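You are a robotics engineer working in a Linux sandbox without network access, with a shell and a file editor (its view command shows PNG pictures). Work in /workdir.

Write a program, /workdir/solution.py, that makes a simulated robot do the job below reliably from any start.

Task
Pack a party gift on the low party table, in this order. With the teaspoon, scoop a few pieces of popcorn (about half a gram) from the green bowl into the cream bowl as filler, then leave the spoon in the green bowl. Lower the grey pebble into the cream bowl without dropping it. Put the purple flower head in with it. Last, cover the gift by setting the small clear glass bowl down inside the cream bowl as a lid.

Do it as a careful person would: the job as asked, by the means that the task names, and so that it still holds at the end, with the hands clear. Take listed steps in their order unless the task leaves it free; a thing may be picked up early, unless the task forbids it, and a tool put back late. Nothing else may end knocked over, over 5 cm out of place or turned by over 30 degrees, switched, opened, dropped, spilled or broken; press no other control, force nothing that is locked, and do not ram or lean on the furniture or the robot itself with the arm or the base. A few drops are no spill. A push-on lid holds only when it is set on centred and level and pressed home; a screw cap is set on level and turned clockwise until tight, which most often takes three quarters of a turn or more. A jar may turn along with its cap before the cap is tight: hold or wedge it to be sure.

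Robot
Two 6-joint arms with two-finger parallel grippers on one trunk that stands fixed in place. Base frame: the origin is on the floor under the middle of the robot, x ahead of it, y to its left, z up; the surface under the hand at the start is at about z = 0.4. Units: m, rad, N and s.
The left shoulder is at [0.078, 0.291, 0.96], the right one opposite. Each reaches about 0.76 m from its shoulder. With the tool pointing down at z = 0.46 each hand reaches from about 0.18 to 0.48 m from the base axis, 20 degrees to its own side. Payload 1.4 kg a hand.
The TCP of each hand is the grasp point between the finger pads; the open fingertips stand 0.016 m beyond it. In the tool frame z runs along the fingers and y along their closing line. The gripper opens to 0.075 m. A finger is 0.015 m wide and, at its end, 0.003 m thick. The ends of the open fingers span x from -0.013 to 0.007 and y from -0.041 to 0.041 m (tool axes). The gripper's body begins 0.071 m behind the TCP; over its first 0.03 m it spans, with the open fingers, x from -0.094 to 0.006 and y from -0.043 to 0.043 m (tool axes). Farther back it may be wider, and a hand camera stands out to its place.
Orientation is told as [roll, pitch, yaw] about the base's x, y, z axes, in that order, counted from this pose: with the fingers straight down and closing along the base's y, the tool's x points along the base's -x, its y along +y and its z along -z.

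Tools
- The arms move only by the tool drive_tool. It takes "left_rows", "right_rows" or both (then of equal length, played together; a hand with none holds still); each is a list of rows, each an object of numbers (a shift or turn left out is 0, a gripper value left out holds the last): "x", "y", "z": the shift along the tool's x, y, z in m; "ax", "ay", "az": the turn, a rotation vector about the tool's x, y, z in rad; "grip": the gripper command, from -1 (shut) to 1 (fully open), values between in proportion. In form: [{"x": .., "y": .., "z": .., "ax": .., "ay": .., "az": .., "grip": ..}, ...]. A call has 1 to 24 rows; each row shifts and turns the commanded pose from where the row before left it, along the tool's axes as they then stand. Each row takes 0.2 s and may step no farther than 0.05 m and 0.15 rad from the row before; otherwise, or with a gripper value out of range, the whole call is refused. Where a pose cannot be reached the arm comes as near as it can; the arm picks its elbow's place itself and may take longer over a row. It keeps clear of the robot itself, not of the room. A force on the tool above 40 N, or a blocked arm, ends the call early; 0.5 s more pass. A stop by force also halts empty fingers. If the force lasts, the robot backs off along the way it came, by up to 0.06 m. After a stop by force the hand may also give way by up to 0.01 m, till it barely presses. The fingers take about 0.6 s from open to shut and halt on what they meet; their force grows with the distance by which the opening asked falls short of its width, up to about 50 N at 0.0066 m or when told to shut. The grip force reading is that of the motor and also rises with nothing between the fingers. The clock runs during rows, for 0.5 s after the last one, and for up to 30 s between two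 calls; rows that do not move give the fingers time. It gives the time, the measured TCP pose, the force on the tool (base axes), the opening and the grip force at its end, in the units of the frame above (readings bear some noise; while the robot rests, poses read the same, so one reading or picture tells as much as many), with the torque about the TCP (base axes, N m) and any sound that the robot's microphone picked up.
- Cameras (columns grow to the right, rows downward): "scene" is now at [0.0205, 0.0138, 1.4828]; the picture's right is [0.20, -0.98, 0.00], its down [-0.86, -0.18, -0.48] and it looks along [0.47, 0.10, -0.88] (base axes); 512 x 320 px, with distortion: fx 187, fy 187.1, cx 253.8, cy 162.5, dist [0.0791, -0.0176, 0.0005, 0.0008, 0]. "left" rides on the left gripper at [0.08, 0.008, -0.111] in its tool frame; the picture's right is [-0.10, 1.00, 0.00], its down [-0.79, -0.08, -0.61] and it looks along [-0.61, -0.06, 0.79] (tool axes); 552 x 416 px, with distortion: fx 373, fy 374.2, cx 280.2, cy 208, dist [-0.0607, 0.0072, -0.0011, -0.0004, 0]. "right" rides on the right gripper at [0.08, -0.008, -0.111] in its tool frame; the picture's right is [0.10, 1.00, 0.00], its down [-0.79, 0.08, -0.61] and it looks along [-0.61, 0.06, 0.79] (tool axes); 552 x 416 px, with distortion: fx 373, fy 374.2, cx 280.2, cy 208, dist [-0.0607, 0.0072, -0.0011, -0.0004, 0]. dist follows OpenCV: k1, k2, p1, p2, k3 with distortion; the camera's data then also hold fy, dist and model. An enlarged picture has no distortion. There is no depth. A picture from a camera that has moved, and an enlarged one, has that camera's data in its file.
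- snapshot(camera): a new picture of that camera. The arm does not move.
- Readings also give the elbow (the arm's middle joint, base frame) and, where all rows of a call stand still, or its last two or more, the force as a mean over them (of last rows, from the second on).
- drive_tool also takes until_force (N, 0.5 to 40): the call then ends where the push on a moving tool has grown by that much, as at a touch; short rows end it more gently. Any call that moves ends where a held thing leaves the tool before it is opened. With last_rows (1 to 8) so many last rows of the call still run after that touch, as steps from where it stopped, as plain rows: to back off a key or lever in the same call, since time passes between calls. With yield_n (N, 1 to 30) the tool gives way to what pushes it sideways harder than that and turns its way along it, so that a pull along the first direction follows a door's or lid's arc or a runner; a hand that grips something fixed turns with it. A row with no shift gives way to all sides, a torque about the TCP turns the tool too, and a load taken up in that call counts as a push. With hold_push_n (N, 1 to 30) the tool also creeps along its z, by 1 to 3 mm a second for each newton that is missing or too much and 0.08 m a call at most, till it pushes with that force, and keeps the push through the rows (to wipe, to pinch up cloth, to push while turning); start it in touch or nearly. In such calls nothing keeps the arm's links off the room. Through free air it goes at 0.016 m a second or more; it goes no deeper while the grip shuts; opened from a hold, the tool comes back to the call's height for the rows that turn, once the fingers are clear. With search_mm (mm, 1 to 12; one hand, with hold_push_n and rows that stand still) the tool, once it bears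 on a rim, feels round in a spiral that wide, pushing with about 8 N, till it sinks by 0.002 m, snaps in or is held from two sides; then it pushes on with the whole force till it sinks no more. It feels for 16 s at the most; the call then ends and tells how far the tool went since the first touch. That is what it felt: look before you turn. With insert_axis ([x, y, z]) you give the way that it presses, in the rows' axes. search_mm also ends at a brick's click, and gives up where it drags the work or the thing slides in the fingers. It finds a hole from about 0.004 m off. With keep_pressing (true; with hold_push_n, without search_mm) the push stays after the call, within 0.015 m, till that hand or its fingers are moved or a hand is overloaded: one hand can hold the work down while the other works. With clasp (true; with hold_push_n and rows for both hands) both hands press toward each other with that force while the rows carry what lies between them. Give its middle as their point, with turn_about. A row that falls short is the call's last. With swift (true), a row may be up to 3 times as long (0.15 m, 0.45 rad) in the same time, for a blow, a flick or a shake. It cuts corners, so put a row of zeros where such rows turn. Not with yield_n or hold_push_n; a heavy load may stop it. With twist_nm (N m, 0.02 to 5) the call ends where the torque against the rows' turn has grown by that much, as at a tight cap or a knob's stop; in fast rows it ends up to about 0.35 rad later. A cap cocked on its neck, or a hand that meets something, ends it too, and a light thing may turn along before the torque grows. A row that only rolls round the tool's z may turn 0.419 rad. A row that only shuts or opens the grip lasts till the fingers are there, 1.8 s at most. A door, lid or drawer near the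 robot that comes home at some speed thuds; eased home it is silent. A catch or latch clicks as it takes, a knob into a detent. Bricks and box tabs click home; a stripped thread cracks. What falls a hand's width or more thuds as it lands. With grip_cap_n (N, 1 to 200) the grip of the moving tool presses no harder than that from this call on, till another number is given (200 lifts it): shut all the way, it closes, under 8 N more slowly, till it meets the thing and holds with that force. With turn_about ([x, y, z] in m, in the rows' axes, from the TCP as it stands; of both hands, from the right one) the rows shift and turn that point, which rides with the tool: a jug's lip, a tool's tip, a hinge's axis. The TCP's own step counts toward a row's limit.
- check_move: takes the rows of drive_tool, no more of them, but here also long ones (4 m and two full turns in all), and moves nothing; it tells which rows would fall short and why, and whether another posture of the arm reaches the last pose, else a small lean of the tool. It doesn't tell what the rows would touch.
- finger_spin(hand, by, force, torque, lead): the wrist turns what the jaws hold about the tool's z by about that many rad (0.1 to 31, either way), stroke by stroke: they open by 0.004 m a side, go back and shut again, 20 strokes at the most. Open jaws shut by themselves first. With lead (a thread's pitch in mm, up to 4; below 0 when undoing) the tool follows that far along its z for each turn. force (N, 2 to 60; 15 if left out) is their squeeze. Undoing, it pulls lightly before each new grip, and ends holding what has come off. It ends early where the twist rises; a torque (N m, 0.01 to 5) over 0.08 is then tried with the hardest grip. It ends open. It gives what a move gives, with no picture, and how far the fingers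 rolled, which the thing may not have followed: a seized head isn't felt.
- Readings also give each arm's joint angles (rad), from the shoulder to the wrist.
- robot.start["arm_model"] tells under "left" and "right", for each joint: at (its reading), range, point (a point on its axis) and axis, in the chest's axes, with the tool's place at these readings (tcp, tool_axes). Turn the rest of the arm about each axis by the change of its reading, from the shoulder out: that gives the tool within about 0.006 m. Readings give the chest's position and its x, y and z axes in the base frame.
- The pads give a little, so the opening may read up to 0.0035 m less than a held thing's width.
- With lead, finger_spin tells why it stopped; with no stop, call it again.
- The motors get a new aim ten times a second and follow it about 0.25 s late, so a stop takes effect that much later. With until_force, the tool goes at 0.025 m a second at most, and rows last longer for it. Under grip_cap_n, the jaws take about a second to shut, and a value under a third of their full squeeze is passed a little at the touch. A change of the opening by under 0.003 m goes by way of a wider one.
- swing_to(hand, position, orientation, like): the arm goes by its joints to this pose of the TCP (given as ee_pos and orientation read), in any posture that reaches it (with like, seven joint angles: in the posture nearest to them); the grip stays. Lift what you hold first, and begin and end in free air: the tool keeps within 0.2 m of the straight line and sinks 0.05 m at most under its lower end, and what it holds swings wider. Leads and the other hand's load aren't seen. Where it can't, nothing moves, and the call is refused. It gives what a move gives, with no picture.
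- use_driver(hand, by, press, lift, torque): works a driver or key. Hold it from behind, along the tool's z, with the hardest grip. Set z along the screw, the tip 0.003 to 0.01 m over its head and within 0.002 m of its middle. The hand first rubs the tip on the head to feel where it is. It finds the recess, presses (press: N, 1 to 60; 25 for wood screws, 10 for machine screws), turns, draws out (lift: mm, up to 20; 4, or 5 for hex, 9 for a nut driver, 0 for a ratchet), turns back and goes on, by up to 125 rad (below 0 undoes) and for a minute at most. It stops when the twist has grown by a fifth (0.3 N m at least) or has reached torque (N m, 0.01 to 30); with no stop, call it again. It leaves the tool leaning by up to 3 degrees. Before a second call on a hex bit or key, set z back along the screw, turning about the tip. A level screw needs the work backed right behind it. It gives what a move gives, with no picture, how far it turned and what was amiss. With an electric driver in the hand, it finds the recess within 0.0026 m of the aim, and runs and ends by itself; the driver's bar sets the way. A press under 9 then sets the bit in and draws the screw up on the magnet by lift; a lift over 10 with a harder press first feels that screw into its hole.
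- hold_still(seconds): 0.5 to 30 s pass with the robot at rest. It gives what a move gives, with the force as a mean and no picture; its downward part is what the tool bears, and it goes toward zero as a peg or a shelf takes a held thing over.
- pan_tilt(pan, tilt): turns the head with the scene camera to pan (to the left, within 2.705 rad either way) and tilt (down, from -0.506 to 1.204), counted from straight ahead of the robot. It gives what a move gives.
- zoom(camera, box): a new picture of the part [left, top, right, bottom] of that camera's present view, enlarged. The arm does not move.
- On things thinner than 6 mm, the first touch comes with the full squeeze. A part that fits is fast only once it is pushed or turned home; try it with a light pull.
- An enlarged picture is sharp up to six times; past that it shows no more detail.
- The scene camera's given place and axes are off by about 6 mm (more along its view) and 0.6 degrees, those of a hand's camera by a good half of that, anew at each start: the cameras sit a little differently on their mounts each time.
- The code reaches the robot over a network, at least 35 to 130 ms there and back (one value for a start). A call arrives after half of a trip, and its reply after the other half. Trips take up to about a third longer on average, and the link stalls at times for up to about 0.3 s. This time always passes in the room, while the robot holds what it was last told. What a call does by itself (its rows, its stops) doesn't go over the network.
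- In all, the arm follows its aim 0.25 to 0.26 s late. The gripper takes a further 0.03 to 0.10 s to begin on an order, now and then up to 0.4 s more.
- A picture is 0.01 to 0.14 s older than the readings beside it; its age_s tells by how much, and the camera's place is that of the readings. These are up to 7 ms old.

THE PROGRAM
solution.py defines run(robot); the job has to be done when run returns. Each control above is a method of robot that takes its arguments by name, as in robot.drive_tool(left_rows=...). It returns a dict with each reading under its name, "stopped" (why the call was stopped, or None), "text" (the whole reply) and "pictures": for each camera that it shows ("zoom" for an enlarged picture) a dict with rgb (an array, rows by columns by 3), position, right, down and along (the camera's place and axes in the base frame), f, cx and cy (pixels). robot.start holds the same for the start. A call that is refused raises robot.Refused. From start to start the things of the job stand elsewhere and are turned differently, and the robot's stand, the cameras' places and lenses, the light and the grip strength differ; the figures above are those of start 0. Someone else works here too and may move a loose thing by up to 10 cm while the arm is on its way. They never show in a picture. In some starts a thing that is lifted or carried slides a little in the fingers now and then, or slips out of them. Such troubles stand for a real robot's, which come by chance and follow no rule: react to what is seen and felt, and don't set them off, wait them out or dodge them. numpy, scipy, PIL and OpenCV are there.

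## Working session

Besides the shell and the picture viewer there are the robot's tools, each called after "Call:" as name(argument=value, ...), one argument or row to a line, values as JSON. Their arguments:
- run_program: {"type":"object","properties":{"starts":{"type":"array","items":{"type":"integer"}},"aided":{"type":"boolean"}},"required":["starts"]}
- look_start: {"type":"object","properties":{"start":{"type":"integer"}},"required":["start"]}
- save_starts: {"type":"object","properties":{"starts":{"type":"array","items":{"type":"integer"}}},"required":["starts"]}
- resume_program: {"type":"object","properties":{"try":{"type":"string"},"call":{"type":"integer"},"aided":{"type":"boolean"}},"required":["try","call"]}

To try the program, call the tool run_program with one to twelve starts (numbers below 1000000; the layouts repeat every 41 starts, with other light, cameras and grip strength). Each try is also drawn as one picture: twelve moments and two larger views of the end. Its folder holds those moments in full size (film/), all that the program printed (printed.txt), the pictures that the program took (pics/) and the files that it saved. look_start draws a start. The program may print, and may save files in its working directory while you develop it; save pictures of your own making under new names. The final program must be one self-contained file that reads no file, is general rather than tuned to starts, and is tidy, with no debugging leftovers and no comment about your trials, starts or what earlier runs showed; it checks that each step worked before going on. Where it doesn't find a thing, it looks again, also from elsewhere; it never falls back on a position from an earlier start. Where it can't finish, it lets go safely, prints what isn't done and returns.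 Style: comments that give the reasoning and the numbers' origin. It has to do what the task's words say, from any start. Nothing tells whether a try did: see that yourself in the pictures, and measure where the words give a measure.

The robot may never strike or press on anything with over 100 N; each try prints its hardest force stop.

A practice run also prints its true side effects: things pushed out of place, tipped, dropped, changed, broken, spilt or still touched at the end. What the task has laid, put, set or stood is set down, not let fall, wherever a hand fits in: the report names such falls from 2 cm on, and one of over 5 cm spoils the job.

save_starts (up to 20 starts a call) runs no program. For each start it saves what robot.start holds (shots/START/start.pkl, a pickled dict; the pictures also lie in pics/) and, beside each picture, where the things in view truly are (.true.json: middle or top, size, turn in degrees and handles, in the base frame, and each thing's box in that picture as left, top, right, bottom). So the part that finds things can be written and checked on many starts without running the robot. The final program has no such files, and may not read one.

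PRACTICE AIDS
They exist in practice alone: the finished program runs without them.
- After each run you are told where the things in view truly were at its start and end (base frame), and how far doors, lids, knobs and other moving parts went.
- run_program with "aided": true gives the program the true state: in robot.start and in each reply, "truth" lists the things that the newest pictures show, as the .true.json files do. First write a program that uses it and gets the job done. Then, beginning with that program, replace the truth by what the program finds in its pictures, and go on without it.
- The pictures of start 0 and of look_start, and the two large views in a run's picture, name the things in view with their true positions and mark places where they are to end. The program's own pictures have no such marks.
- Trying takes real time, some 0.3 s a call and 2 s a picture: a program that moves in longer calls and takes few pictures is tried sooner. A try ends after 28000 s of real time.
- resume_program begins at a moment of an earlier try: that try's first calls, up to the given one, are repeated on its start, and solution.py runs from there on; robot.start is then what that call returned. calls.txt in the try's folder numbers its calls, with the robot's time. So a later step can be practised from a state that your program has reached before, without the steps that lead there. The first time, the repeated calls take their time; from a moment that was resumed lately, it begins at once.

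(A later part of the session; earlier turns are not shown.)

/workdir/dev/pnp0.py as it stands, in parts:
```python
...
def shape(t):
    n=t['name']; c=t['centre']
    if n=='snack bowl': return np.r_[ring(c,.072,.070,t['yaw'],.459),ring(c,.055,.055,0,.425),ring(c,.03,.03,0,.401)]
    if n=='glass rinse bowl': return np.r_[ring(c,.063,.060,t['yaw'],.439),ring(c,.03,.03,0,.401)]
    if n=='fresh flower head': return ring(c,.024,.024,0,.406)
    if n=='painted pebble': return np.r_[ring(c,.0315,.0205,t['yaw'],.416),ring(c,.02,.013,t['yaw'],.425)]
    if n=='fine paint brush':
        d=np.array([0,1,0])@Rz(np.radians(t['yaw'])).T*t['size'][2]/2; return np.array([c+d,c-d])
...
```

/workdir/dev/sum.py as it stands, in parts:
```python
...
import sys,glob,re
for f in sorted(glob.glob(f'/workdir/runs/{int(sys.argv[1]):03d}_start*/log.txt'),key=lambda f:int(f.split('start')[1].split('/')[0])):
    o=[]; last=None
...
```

View /workdir/runs/039_start40/film.png

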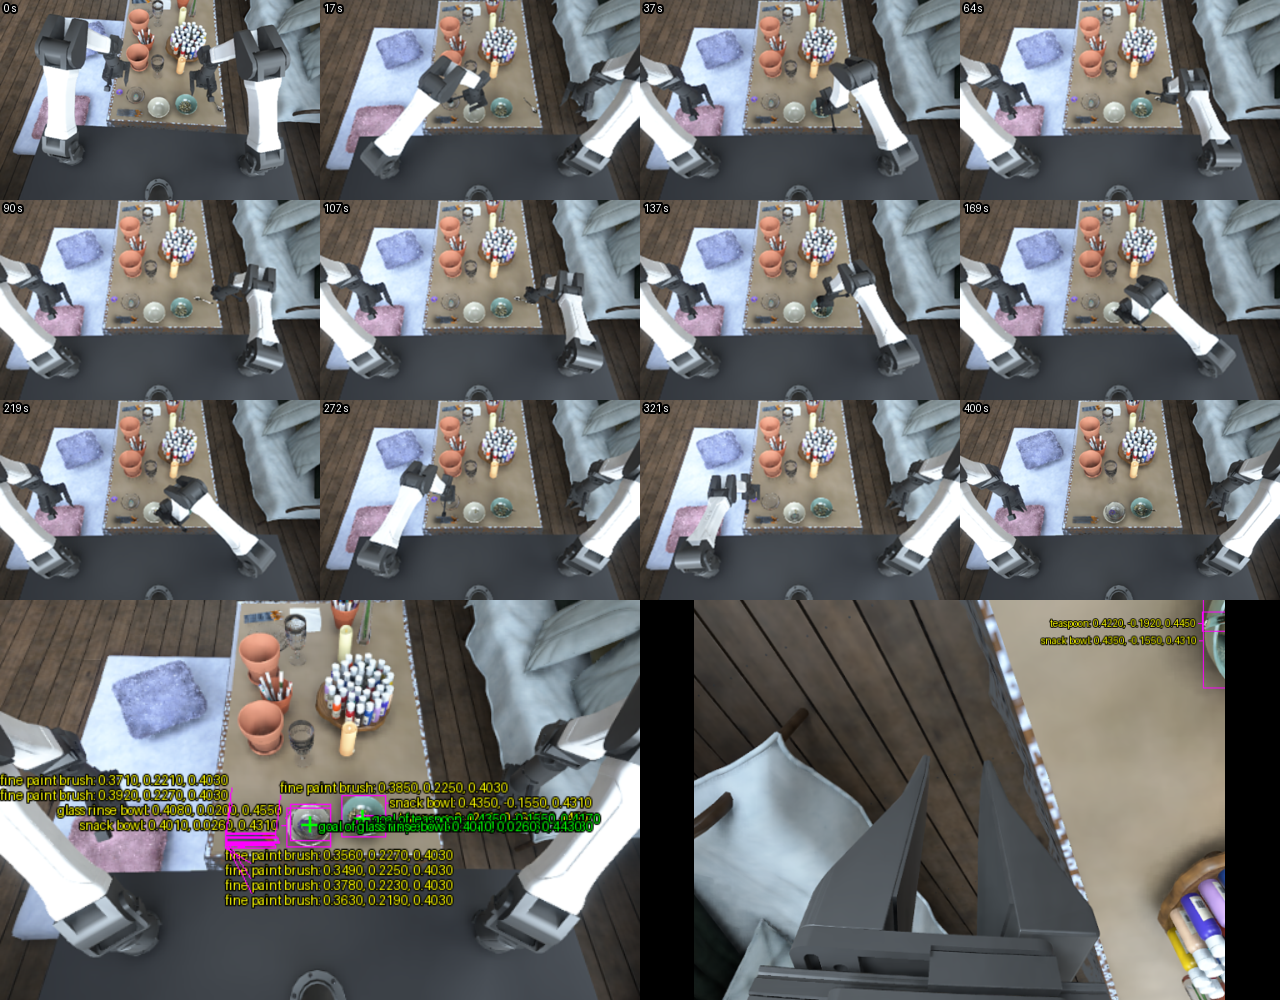

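```bash
cd /workdir; cat > dev/final_sheet.py <<'EOF'
import sys,glob,cv2,numpy as np,os
rows=[]
for d in sorted(glob.glob(f'/workdir/runs/{int(sys.argv[1]):03d}_start*'),key=lambda f:int(f.split('start')[1])):
    P=sorted(glob.glob(d+'/pics/*.png'),key=lambda f:int(os.path.basename(f).split('_')[0]))
    last_right=max(i for i,p in enumerate(P) if p.endswith('_right.png'))
    first_left=min(i for i,p in enumerate(P) if p.endswith('_left.png') and i>last_right)
    a=cv2.imread(P[first_left-1]); h,w=a.shape[:2]; a=cv2.resize(a[h//2-130:h//2+130,w//2-130:w//2+130],(320,320),interpolation=cv2.INTER_CUBIC)
    z=cv2.imread([p for p in P if p.endswith('_zoom.png')][-1]); z=cv2.resize(z,(z.shape[1]*320//z.shape[0],320))
    cv2.putText(a,d.split('start')[1],(3,14),0,0.5,(0,0,255),1)
    rows.append(np.hstack([a,z]))
rows+=[rows[0]*0]*(-len(rows)%6)
for k in range(len(rows)//6):
    R=rows[6*k:6*k+6]; cv2.imwrite(f'/tmp/f{k}.png',np.vstack([np.hstack(R[i:i+2]) for i in (0,2,4)]))
EOF
python3 dev/final_sheet.py 39
```

```text
(no output)
```

View /tmp/f0.png

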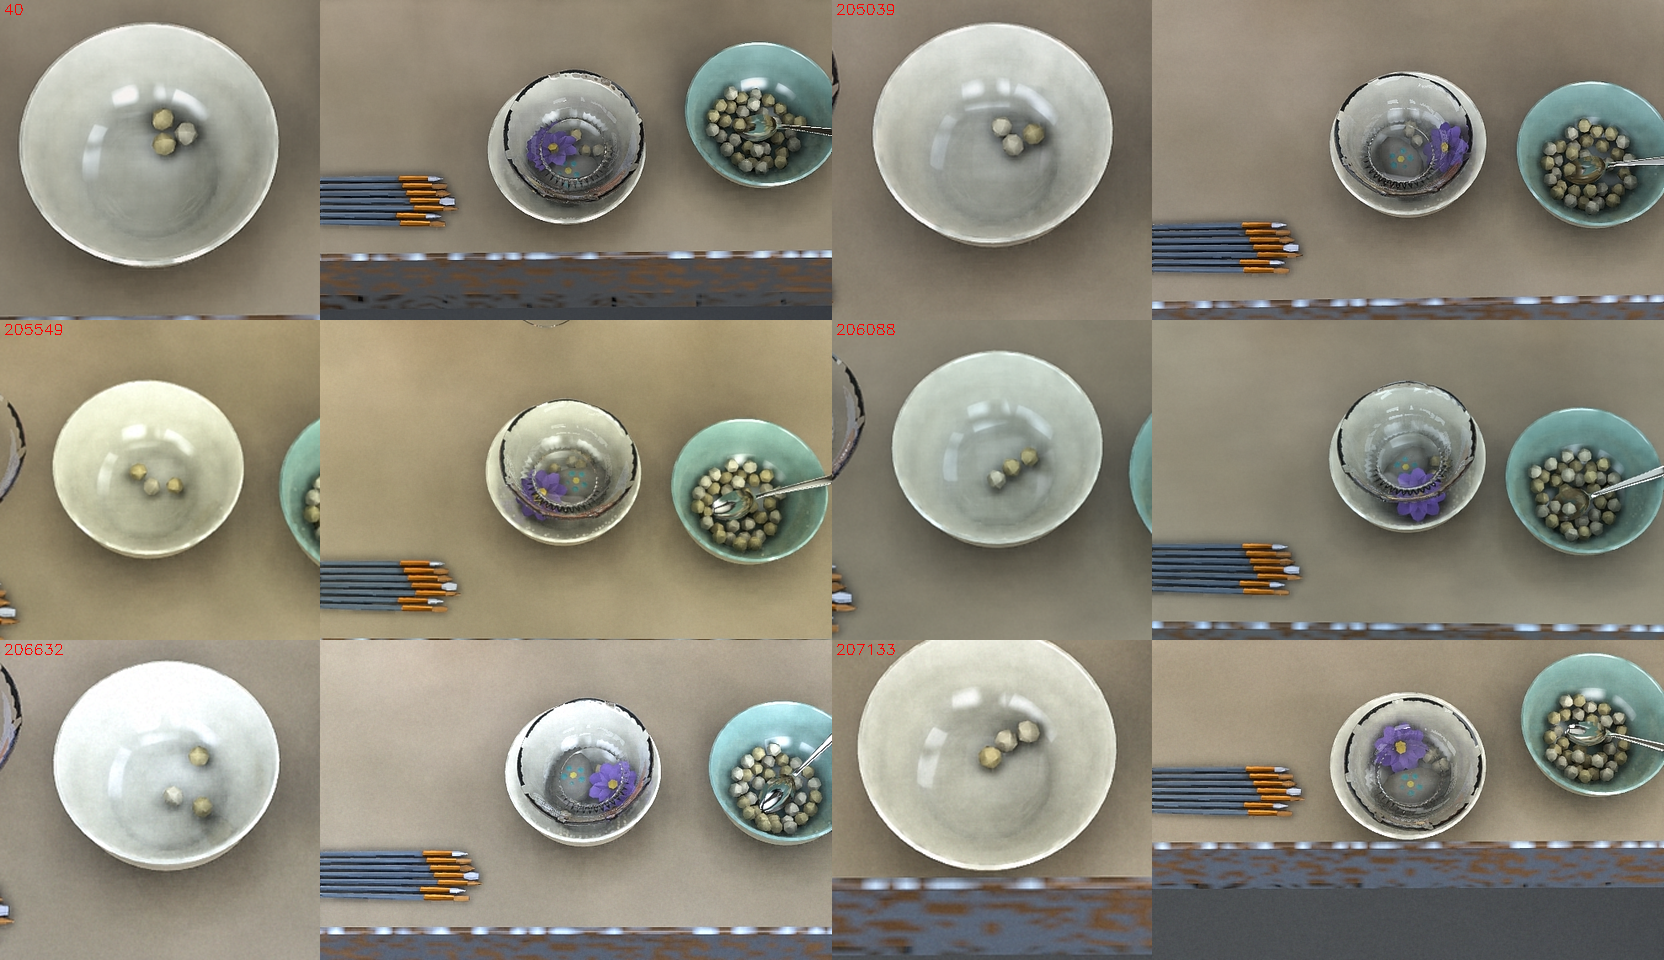

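View /tmp/f1.png

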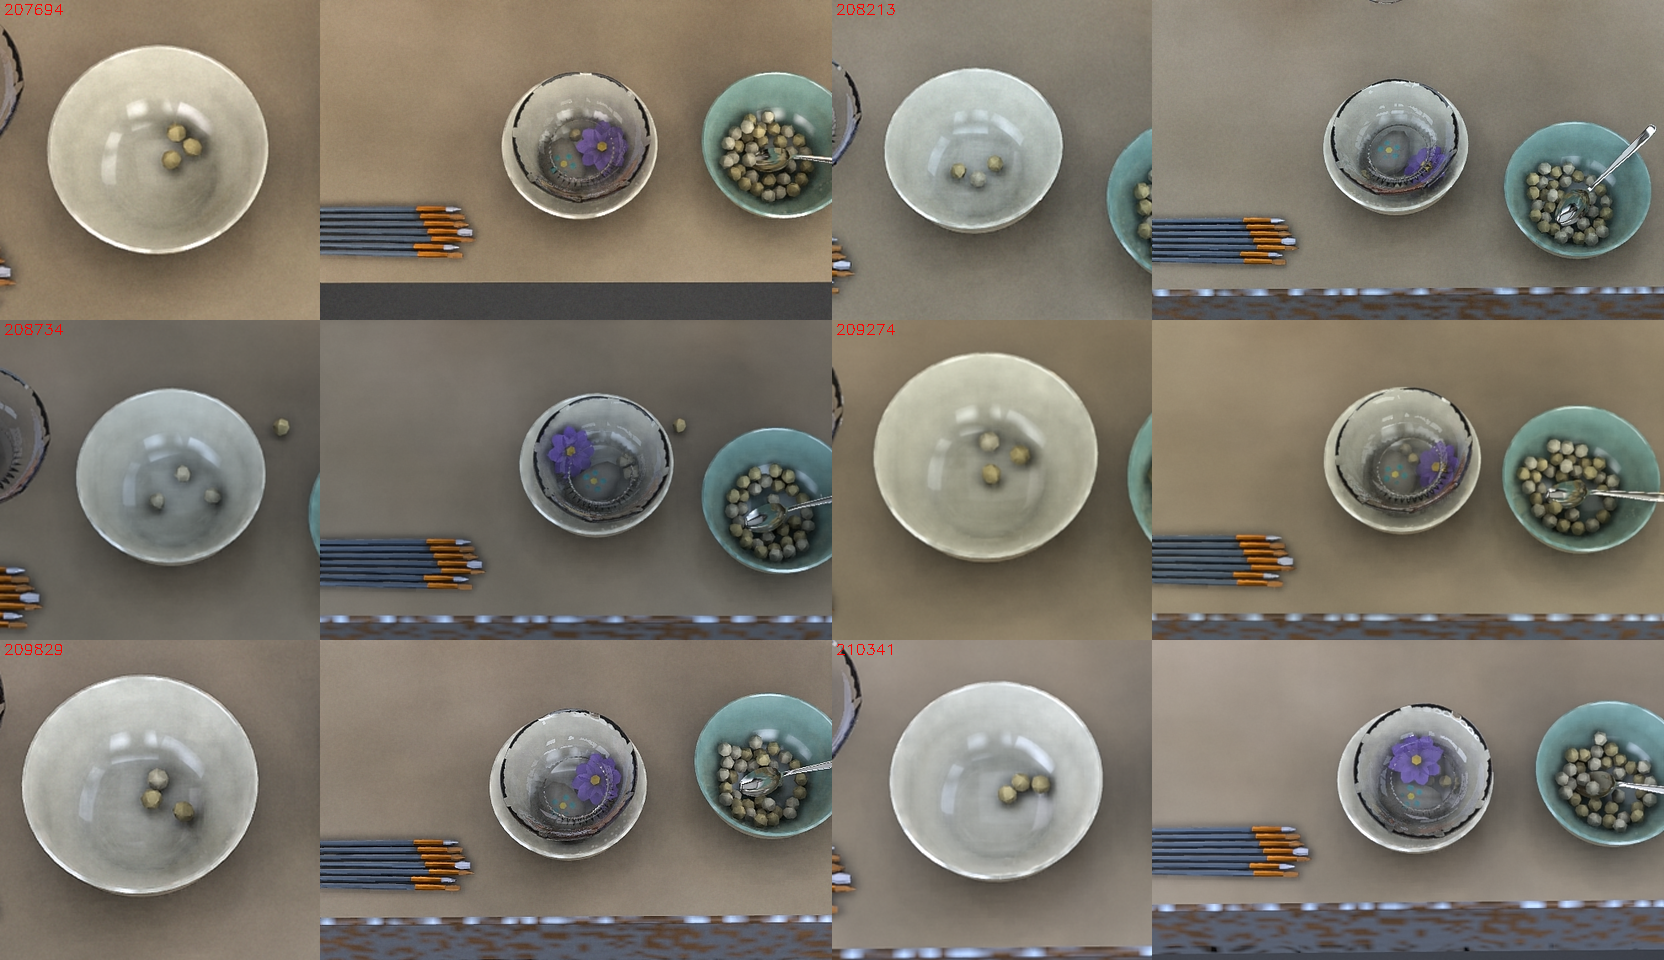

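```bash
cd /workdir; cp solution.py /tmp/solution_039.py; cp -r src /tmp/src_039; cat > /tmp/s.py <<'EOF'
import sys,glob,cv2,numpy as np,os,json
for k,s in enumerate((208213,208734)):
    d=f'/workdir/runs/039_start{s}'
    P=sorted(glob.glob(d+'/pics/*.png'),key=lambda f:int(os.path.basename(f).split('_')[0]))
    last_right=max(i for i,p in enumerate(P) if p.endswith('_right.png'))
    T=[]
    for p in P[14:last_right]:
        if p.endswith('zoom.png'):
            a=cv2.imread(p); h,w=a.shape[:2]; a=cv2.resize(a[h//2-130:h//2+130,w//2-130:w//2+130],(160,160),interpolation=cv2.INTER_AREA)
            cv2.putText(a,os.path.basename(p)[:3],(3,12),0,0.4,(0,0,255),1); T.append(a)
    T+=[T[0]*0]*(-len(T)%10); cv2.imwrite(f'/tmp/f{k}.png',np.vstack([np.hstack(T[i:i+10]) for i in range(0,len(T),10)]))
    print(' '.join(os.path.basename(p)[:5] for p in P))
EOF
python3 /tmp/s.py
```

```text
000_s 000_l 000_r 005_s 006_z 009_z 010_z 011_z 016_l 020_l 024_l 030_r 033_r 037_r 042_r 047_r 063_r 066_r 071_r 102_r 108_r 121_r 145_r 150_r 162_r 175_r 179_z 180_z 183_r 185_r 197_z 202_r 209_z 226_z 228_z 233_r 237_r 250_r 261_r 275_r 279_r 292_r 303_r 318_r 322_r 323_z 329_z 331_z 335_r 339_r 340_z 346_z 348_z 352_r 356_r 357_z 363_z 365_z 369_r 373_r 387_r 403_r 419_r 424_r 435_r 447_r 450_z 451_z 454_r 456_r 467_z 470_r 476_z 477_z 480_r 482_r 489_z 493_r 498_z 501_r 503_r 511_z 514_z 517_l 521_l 543_l 560_l 562_z 563_z 566_l 570_l 589_l 597_z 600_l 605_l 612_l 628_z
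000_s 000_l 000_r 005_s 006_z 009_z 010_z 011_z 016_l 020_l 023_l 030_r 033_r 037_r 042_r 047_r 078_r 083_r 097_r 111_r 115_z 116_z 120_r 122_r 132_z 137_r 144_z 145_z 149_r 151_r 163_z 164_z 165_z 168_r 170_r 179_z 180_z 181_z 184_r 186_r 195_z 196_z 197_z 201_r 203_r 211_z 212_z 213_z 216_r 219_r 230_z 231_z 232_z 235_r 237_r 248_z 252_r 259_z 260_z 263_r 265_r 276_z 277_z 278_z 281_r 283_r 293_z 294_z 295_z 298_r 300_r 311_z 312_z 313_z 317_r 319_r 327_z 328_z 329_z 333_r 335_r 344_z 349_r 373_z 375_z 379_r 384_r 402_r 421_r 424_z 427_r 429_r 437_z 440_z 443_l 447_l 463_l 482_l 484_z 485_z 488_l 492_l 497_z 498_z 501_l 503_z 506_l 510_l 533_z 551_z 569_l 573_l 591_l 600_z 603_l 607_l 614_l 634_z
```

View /tmp/f0.png

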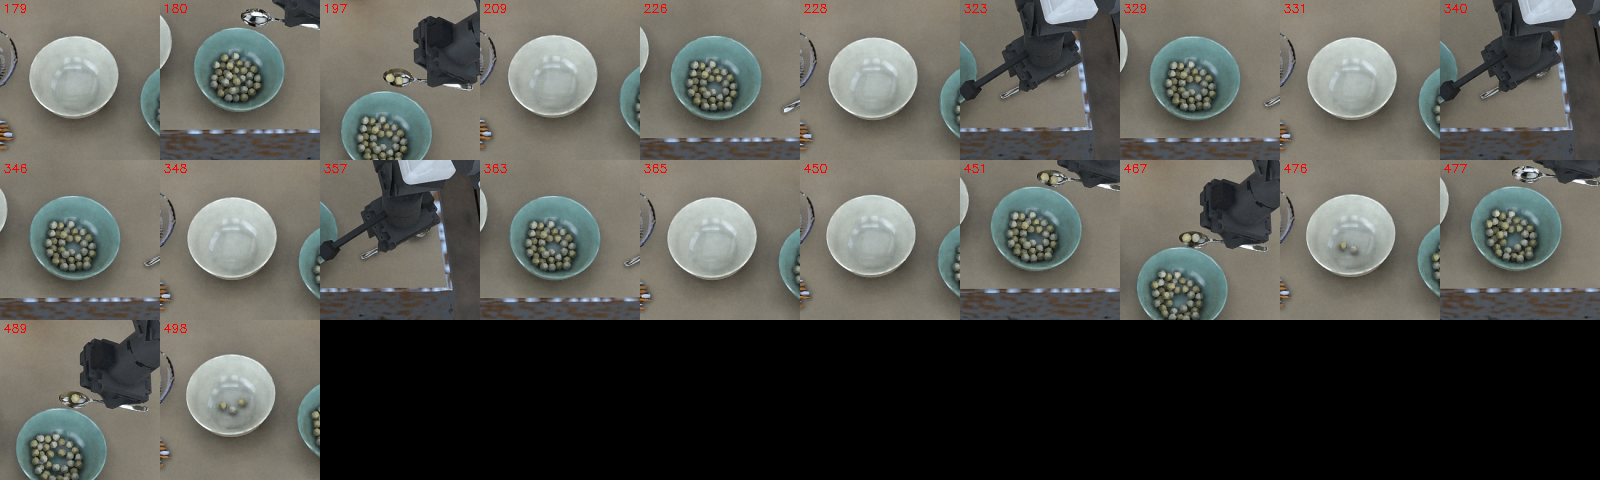

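View /tmp/f1.png

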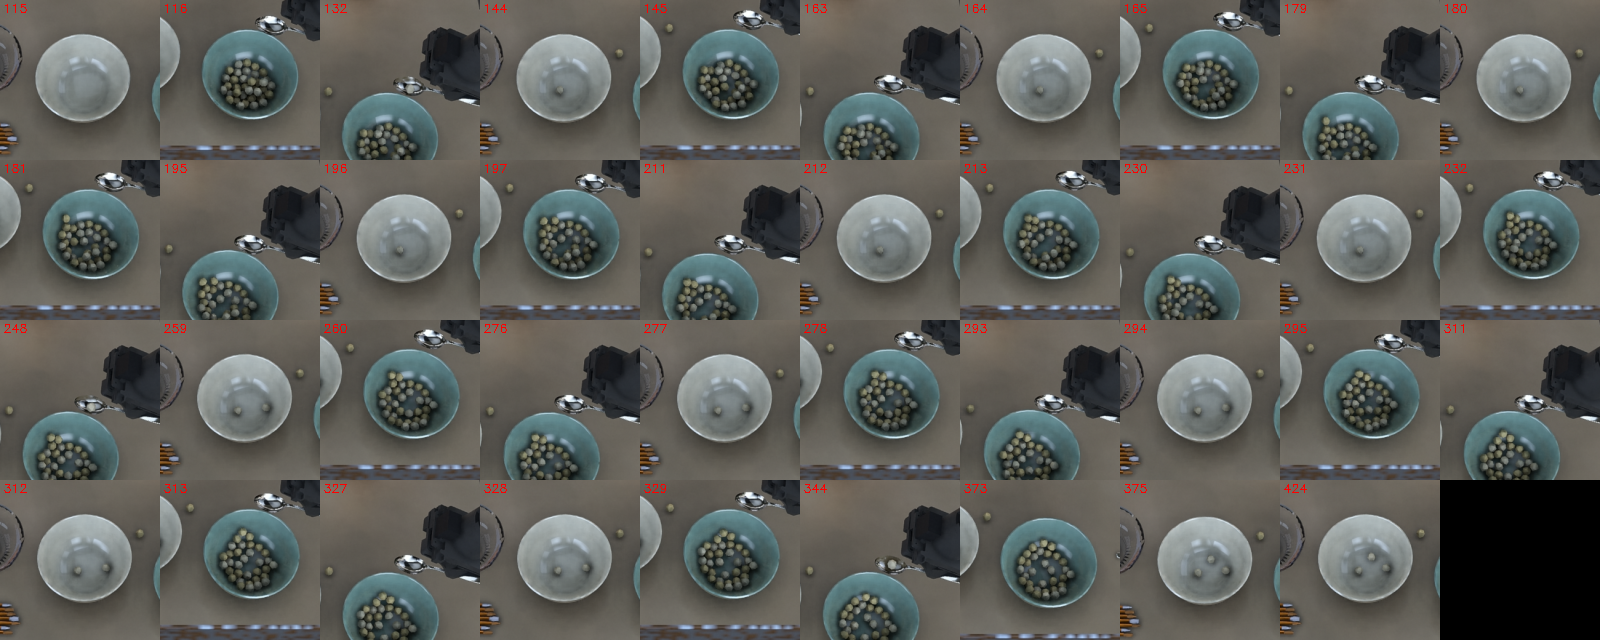

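```bash
cd /workdir; cmp solution.py runs/039_start210341/solution.py && echo identical; wc -l solution.py; sed -n 1,30p solution.py; grep -c -E 'open\(|pickle|truth|say\(' solution.py
```

```text
identical
2275 solution.py
"""Pack a party gift: popcorn, a pebble and a flower in the cream bowl, under the glass bowl.

The right hand works the spoon; the left hand moves the pebble, the flower and the glass.

The arms are soft and their readings are some degrees off, while the job needs millimetres.
So every picture feeds one Kalman filter, which holds the errors of the arms and the cameras
together with the things' poses. The hands look again just before they take or set down
anything, since someone else may have moved it, and they feel for the last millimetres.
Each step ends with a look at its result, and is begun afresh if that is not as it should be.

From top to bottom: poses and kinematics, shapes, the filter, pictures, moving, the world,
planning, and then the steps of the job.
"""

from contextlib import suppress

import cv2
import numpy as np
from scipy.ndimage import map_coordinates
from scipy.spatial import ConvexHull
from scipy.spatial.transform import Rotation

MM = 0.001
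DEG = np.pi / 180
TABLE = 0.400  # height of the table top; the fingertips feel for it where it matters


class Trouble(Exception):
    """A step cannot be done or did not work."""

0
```

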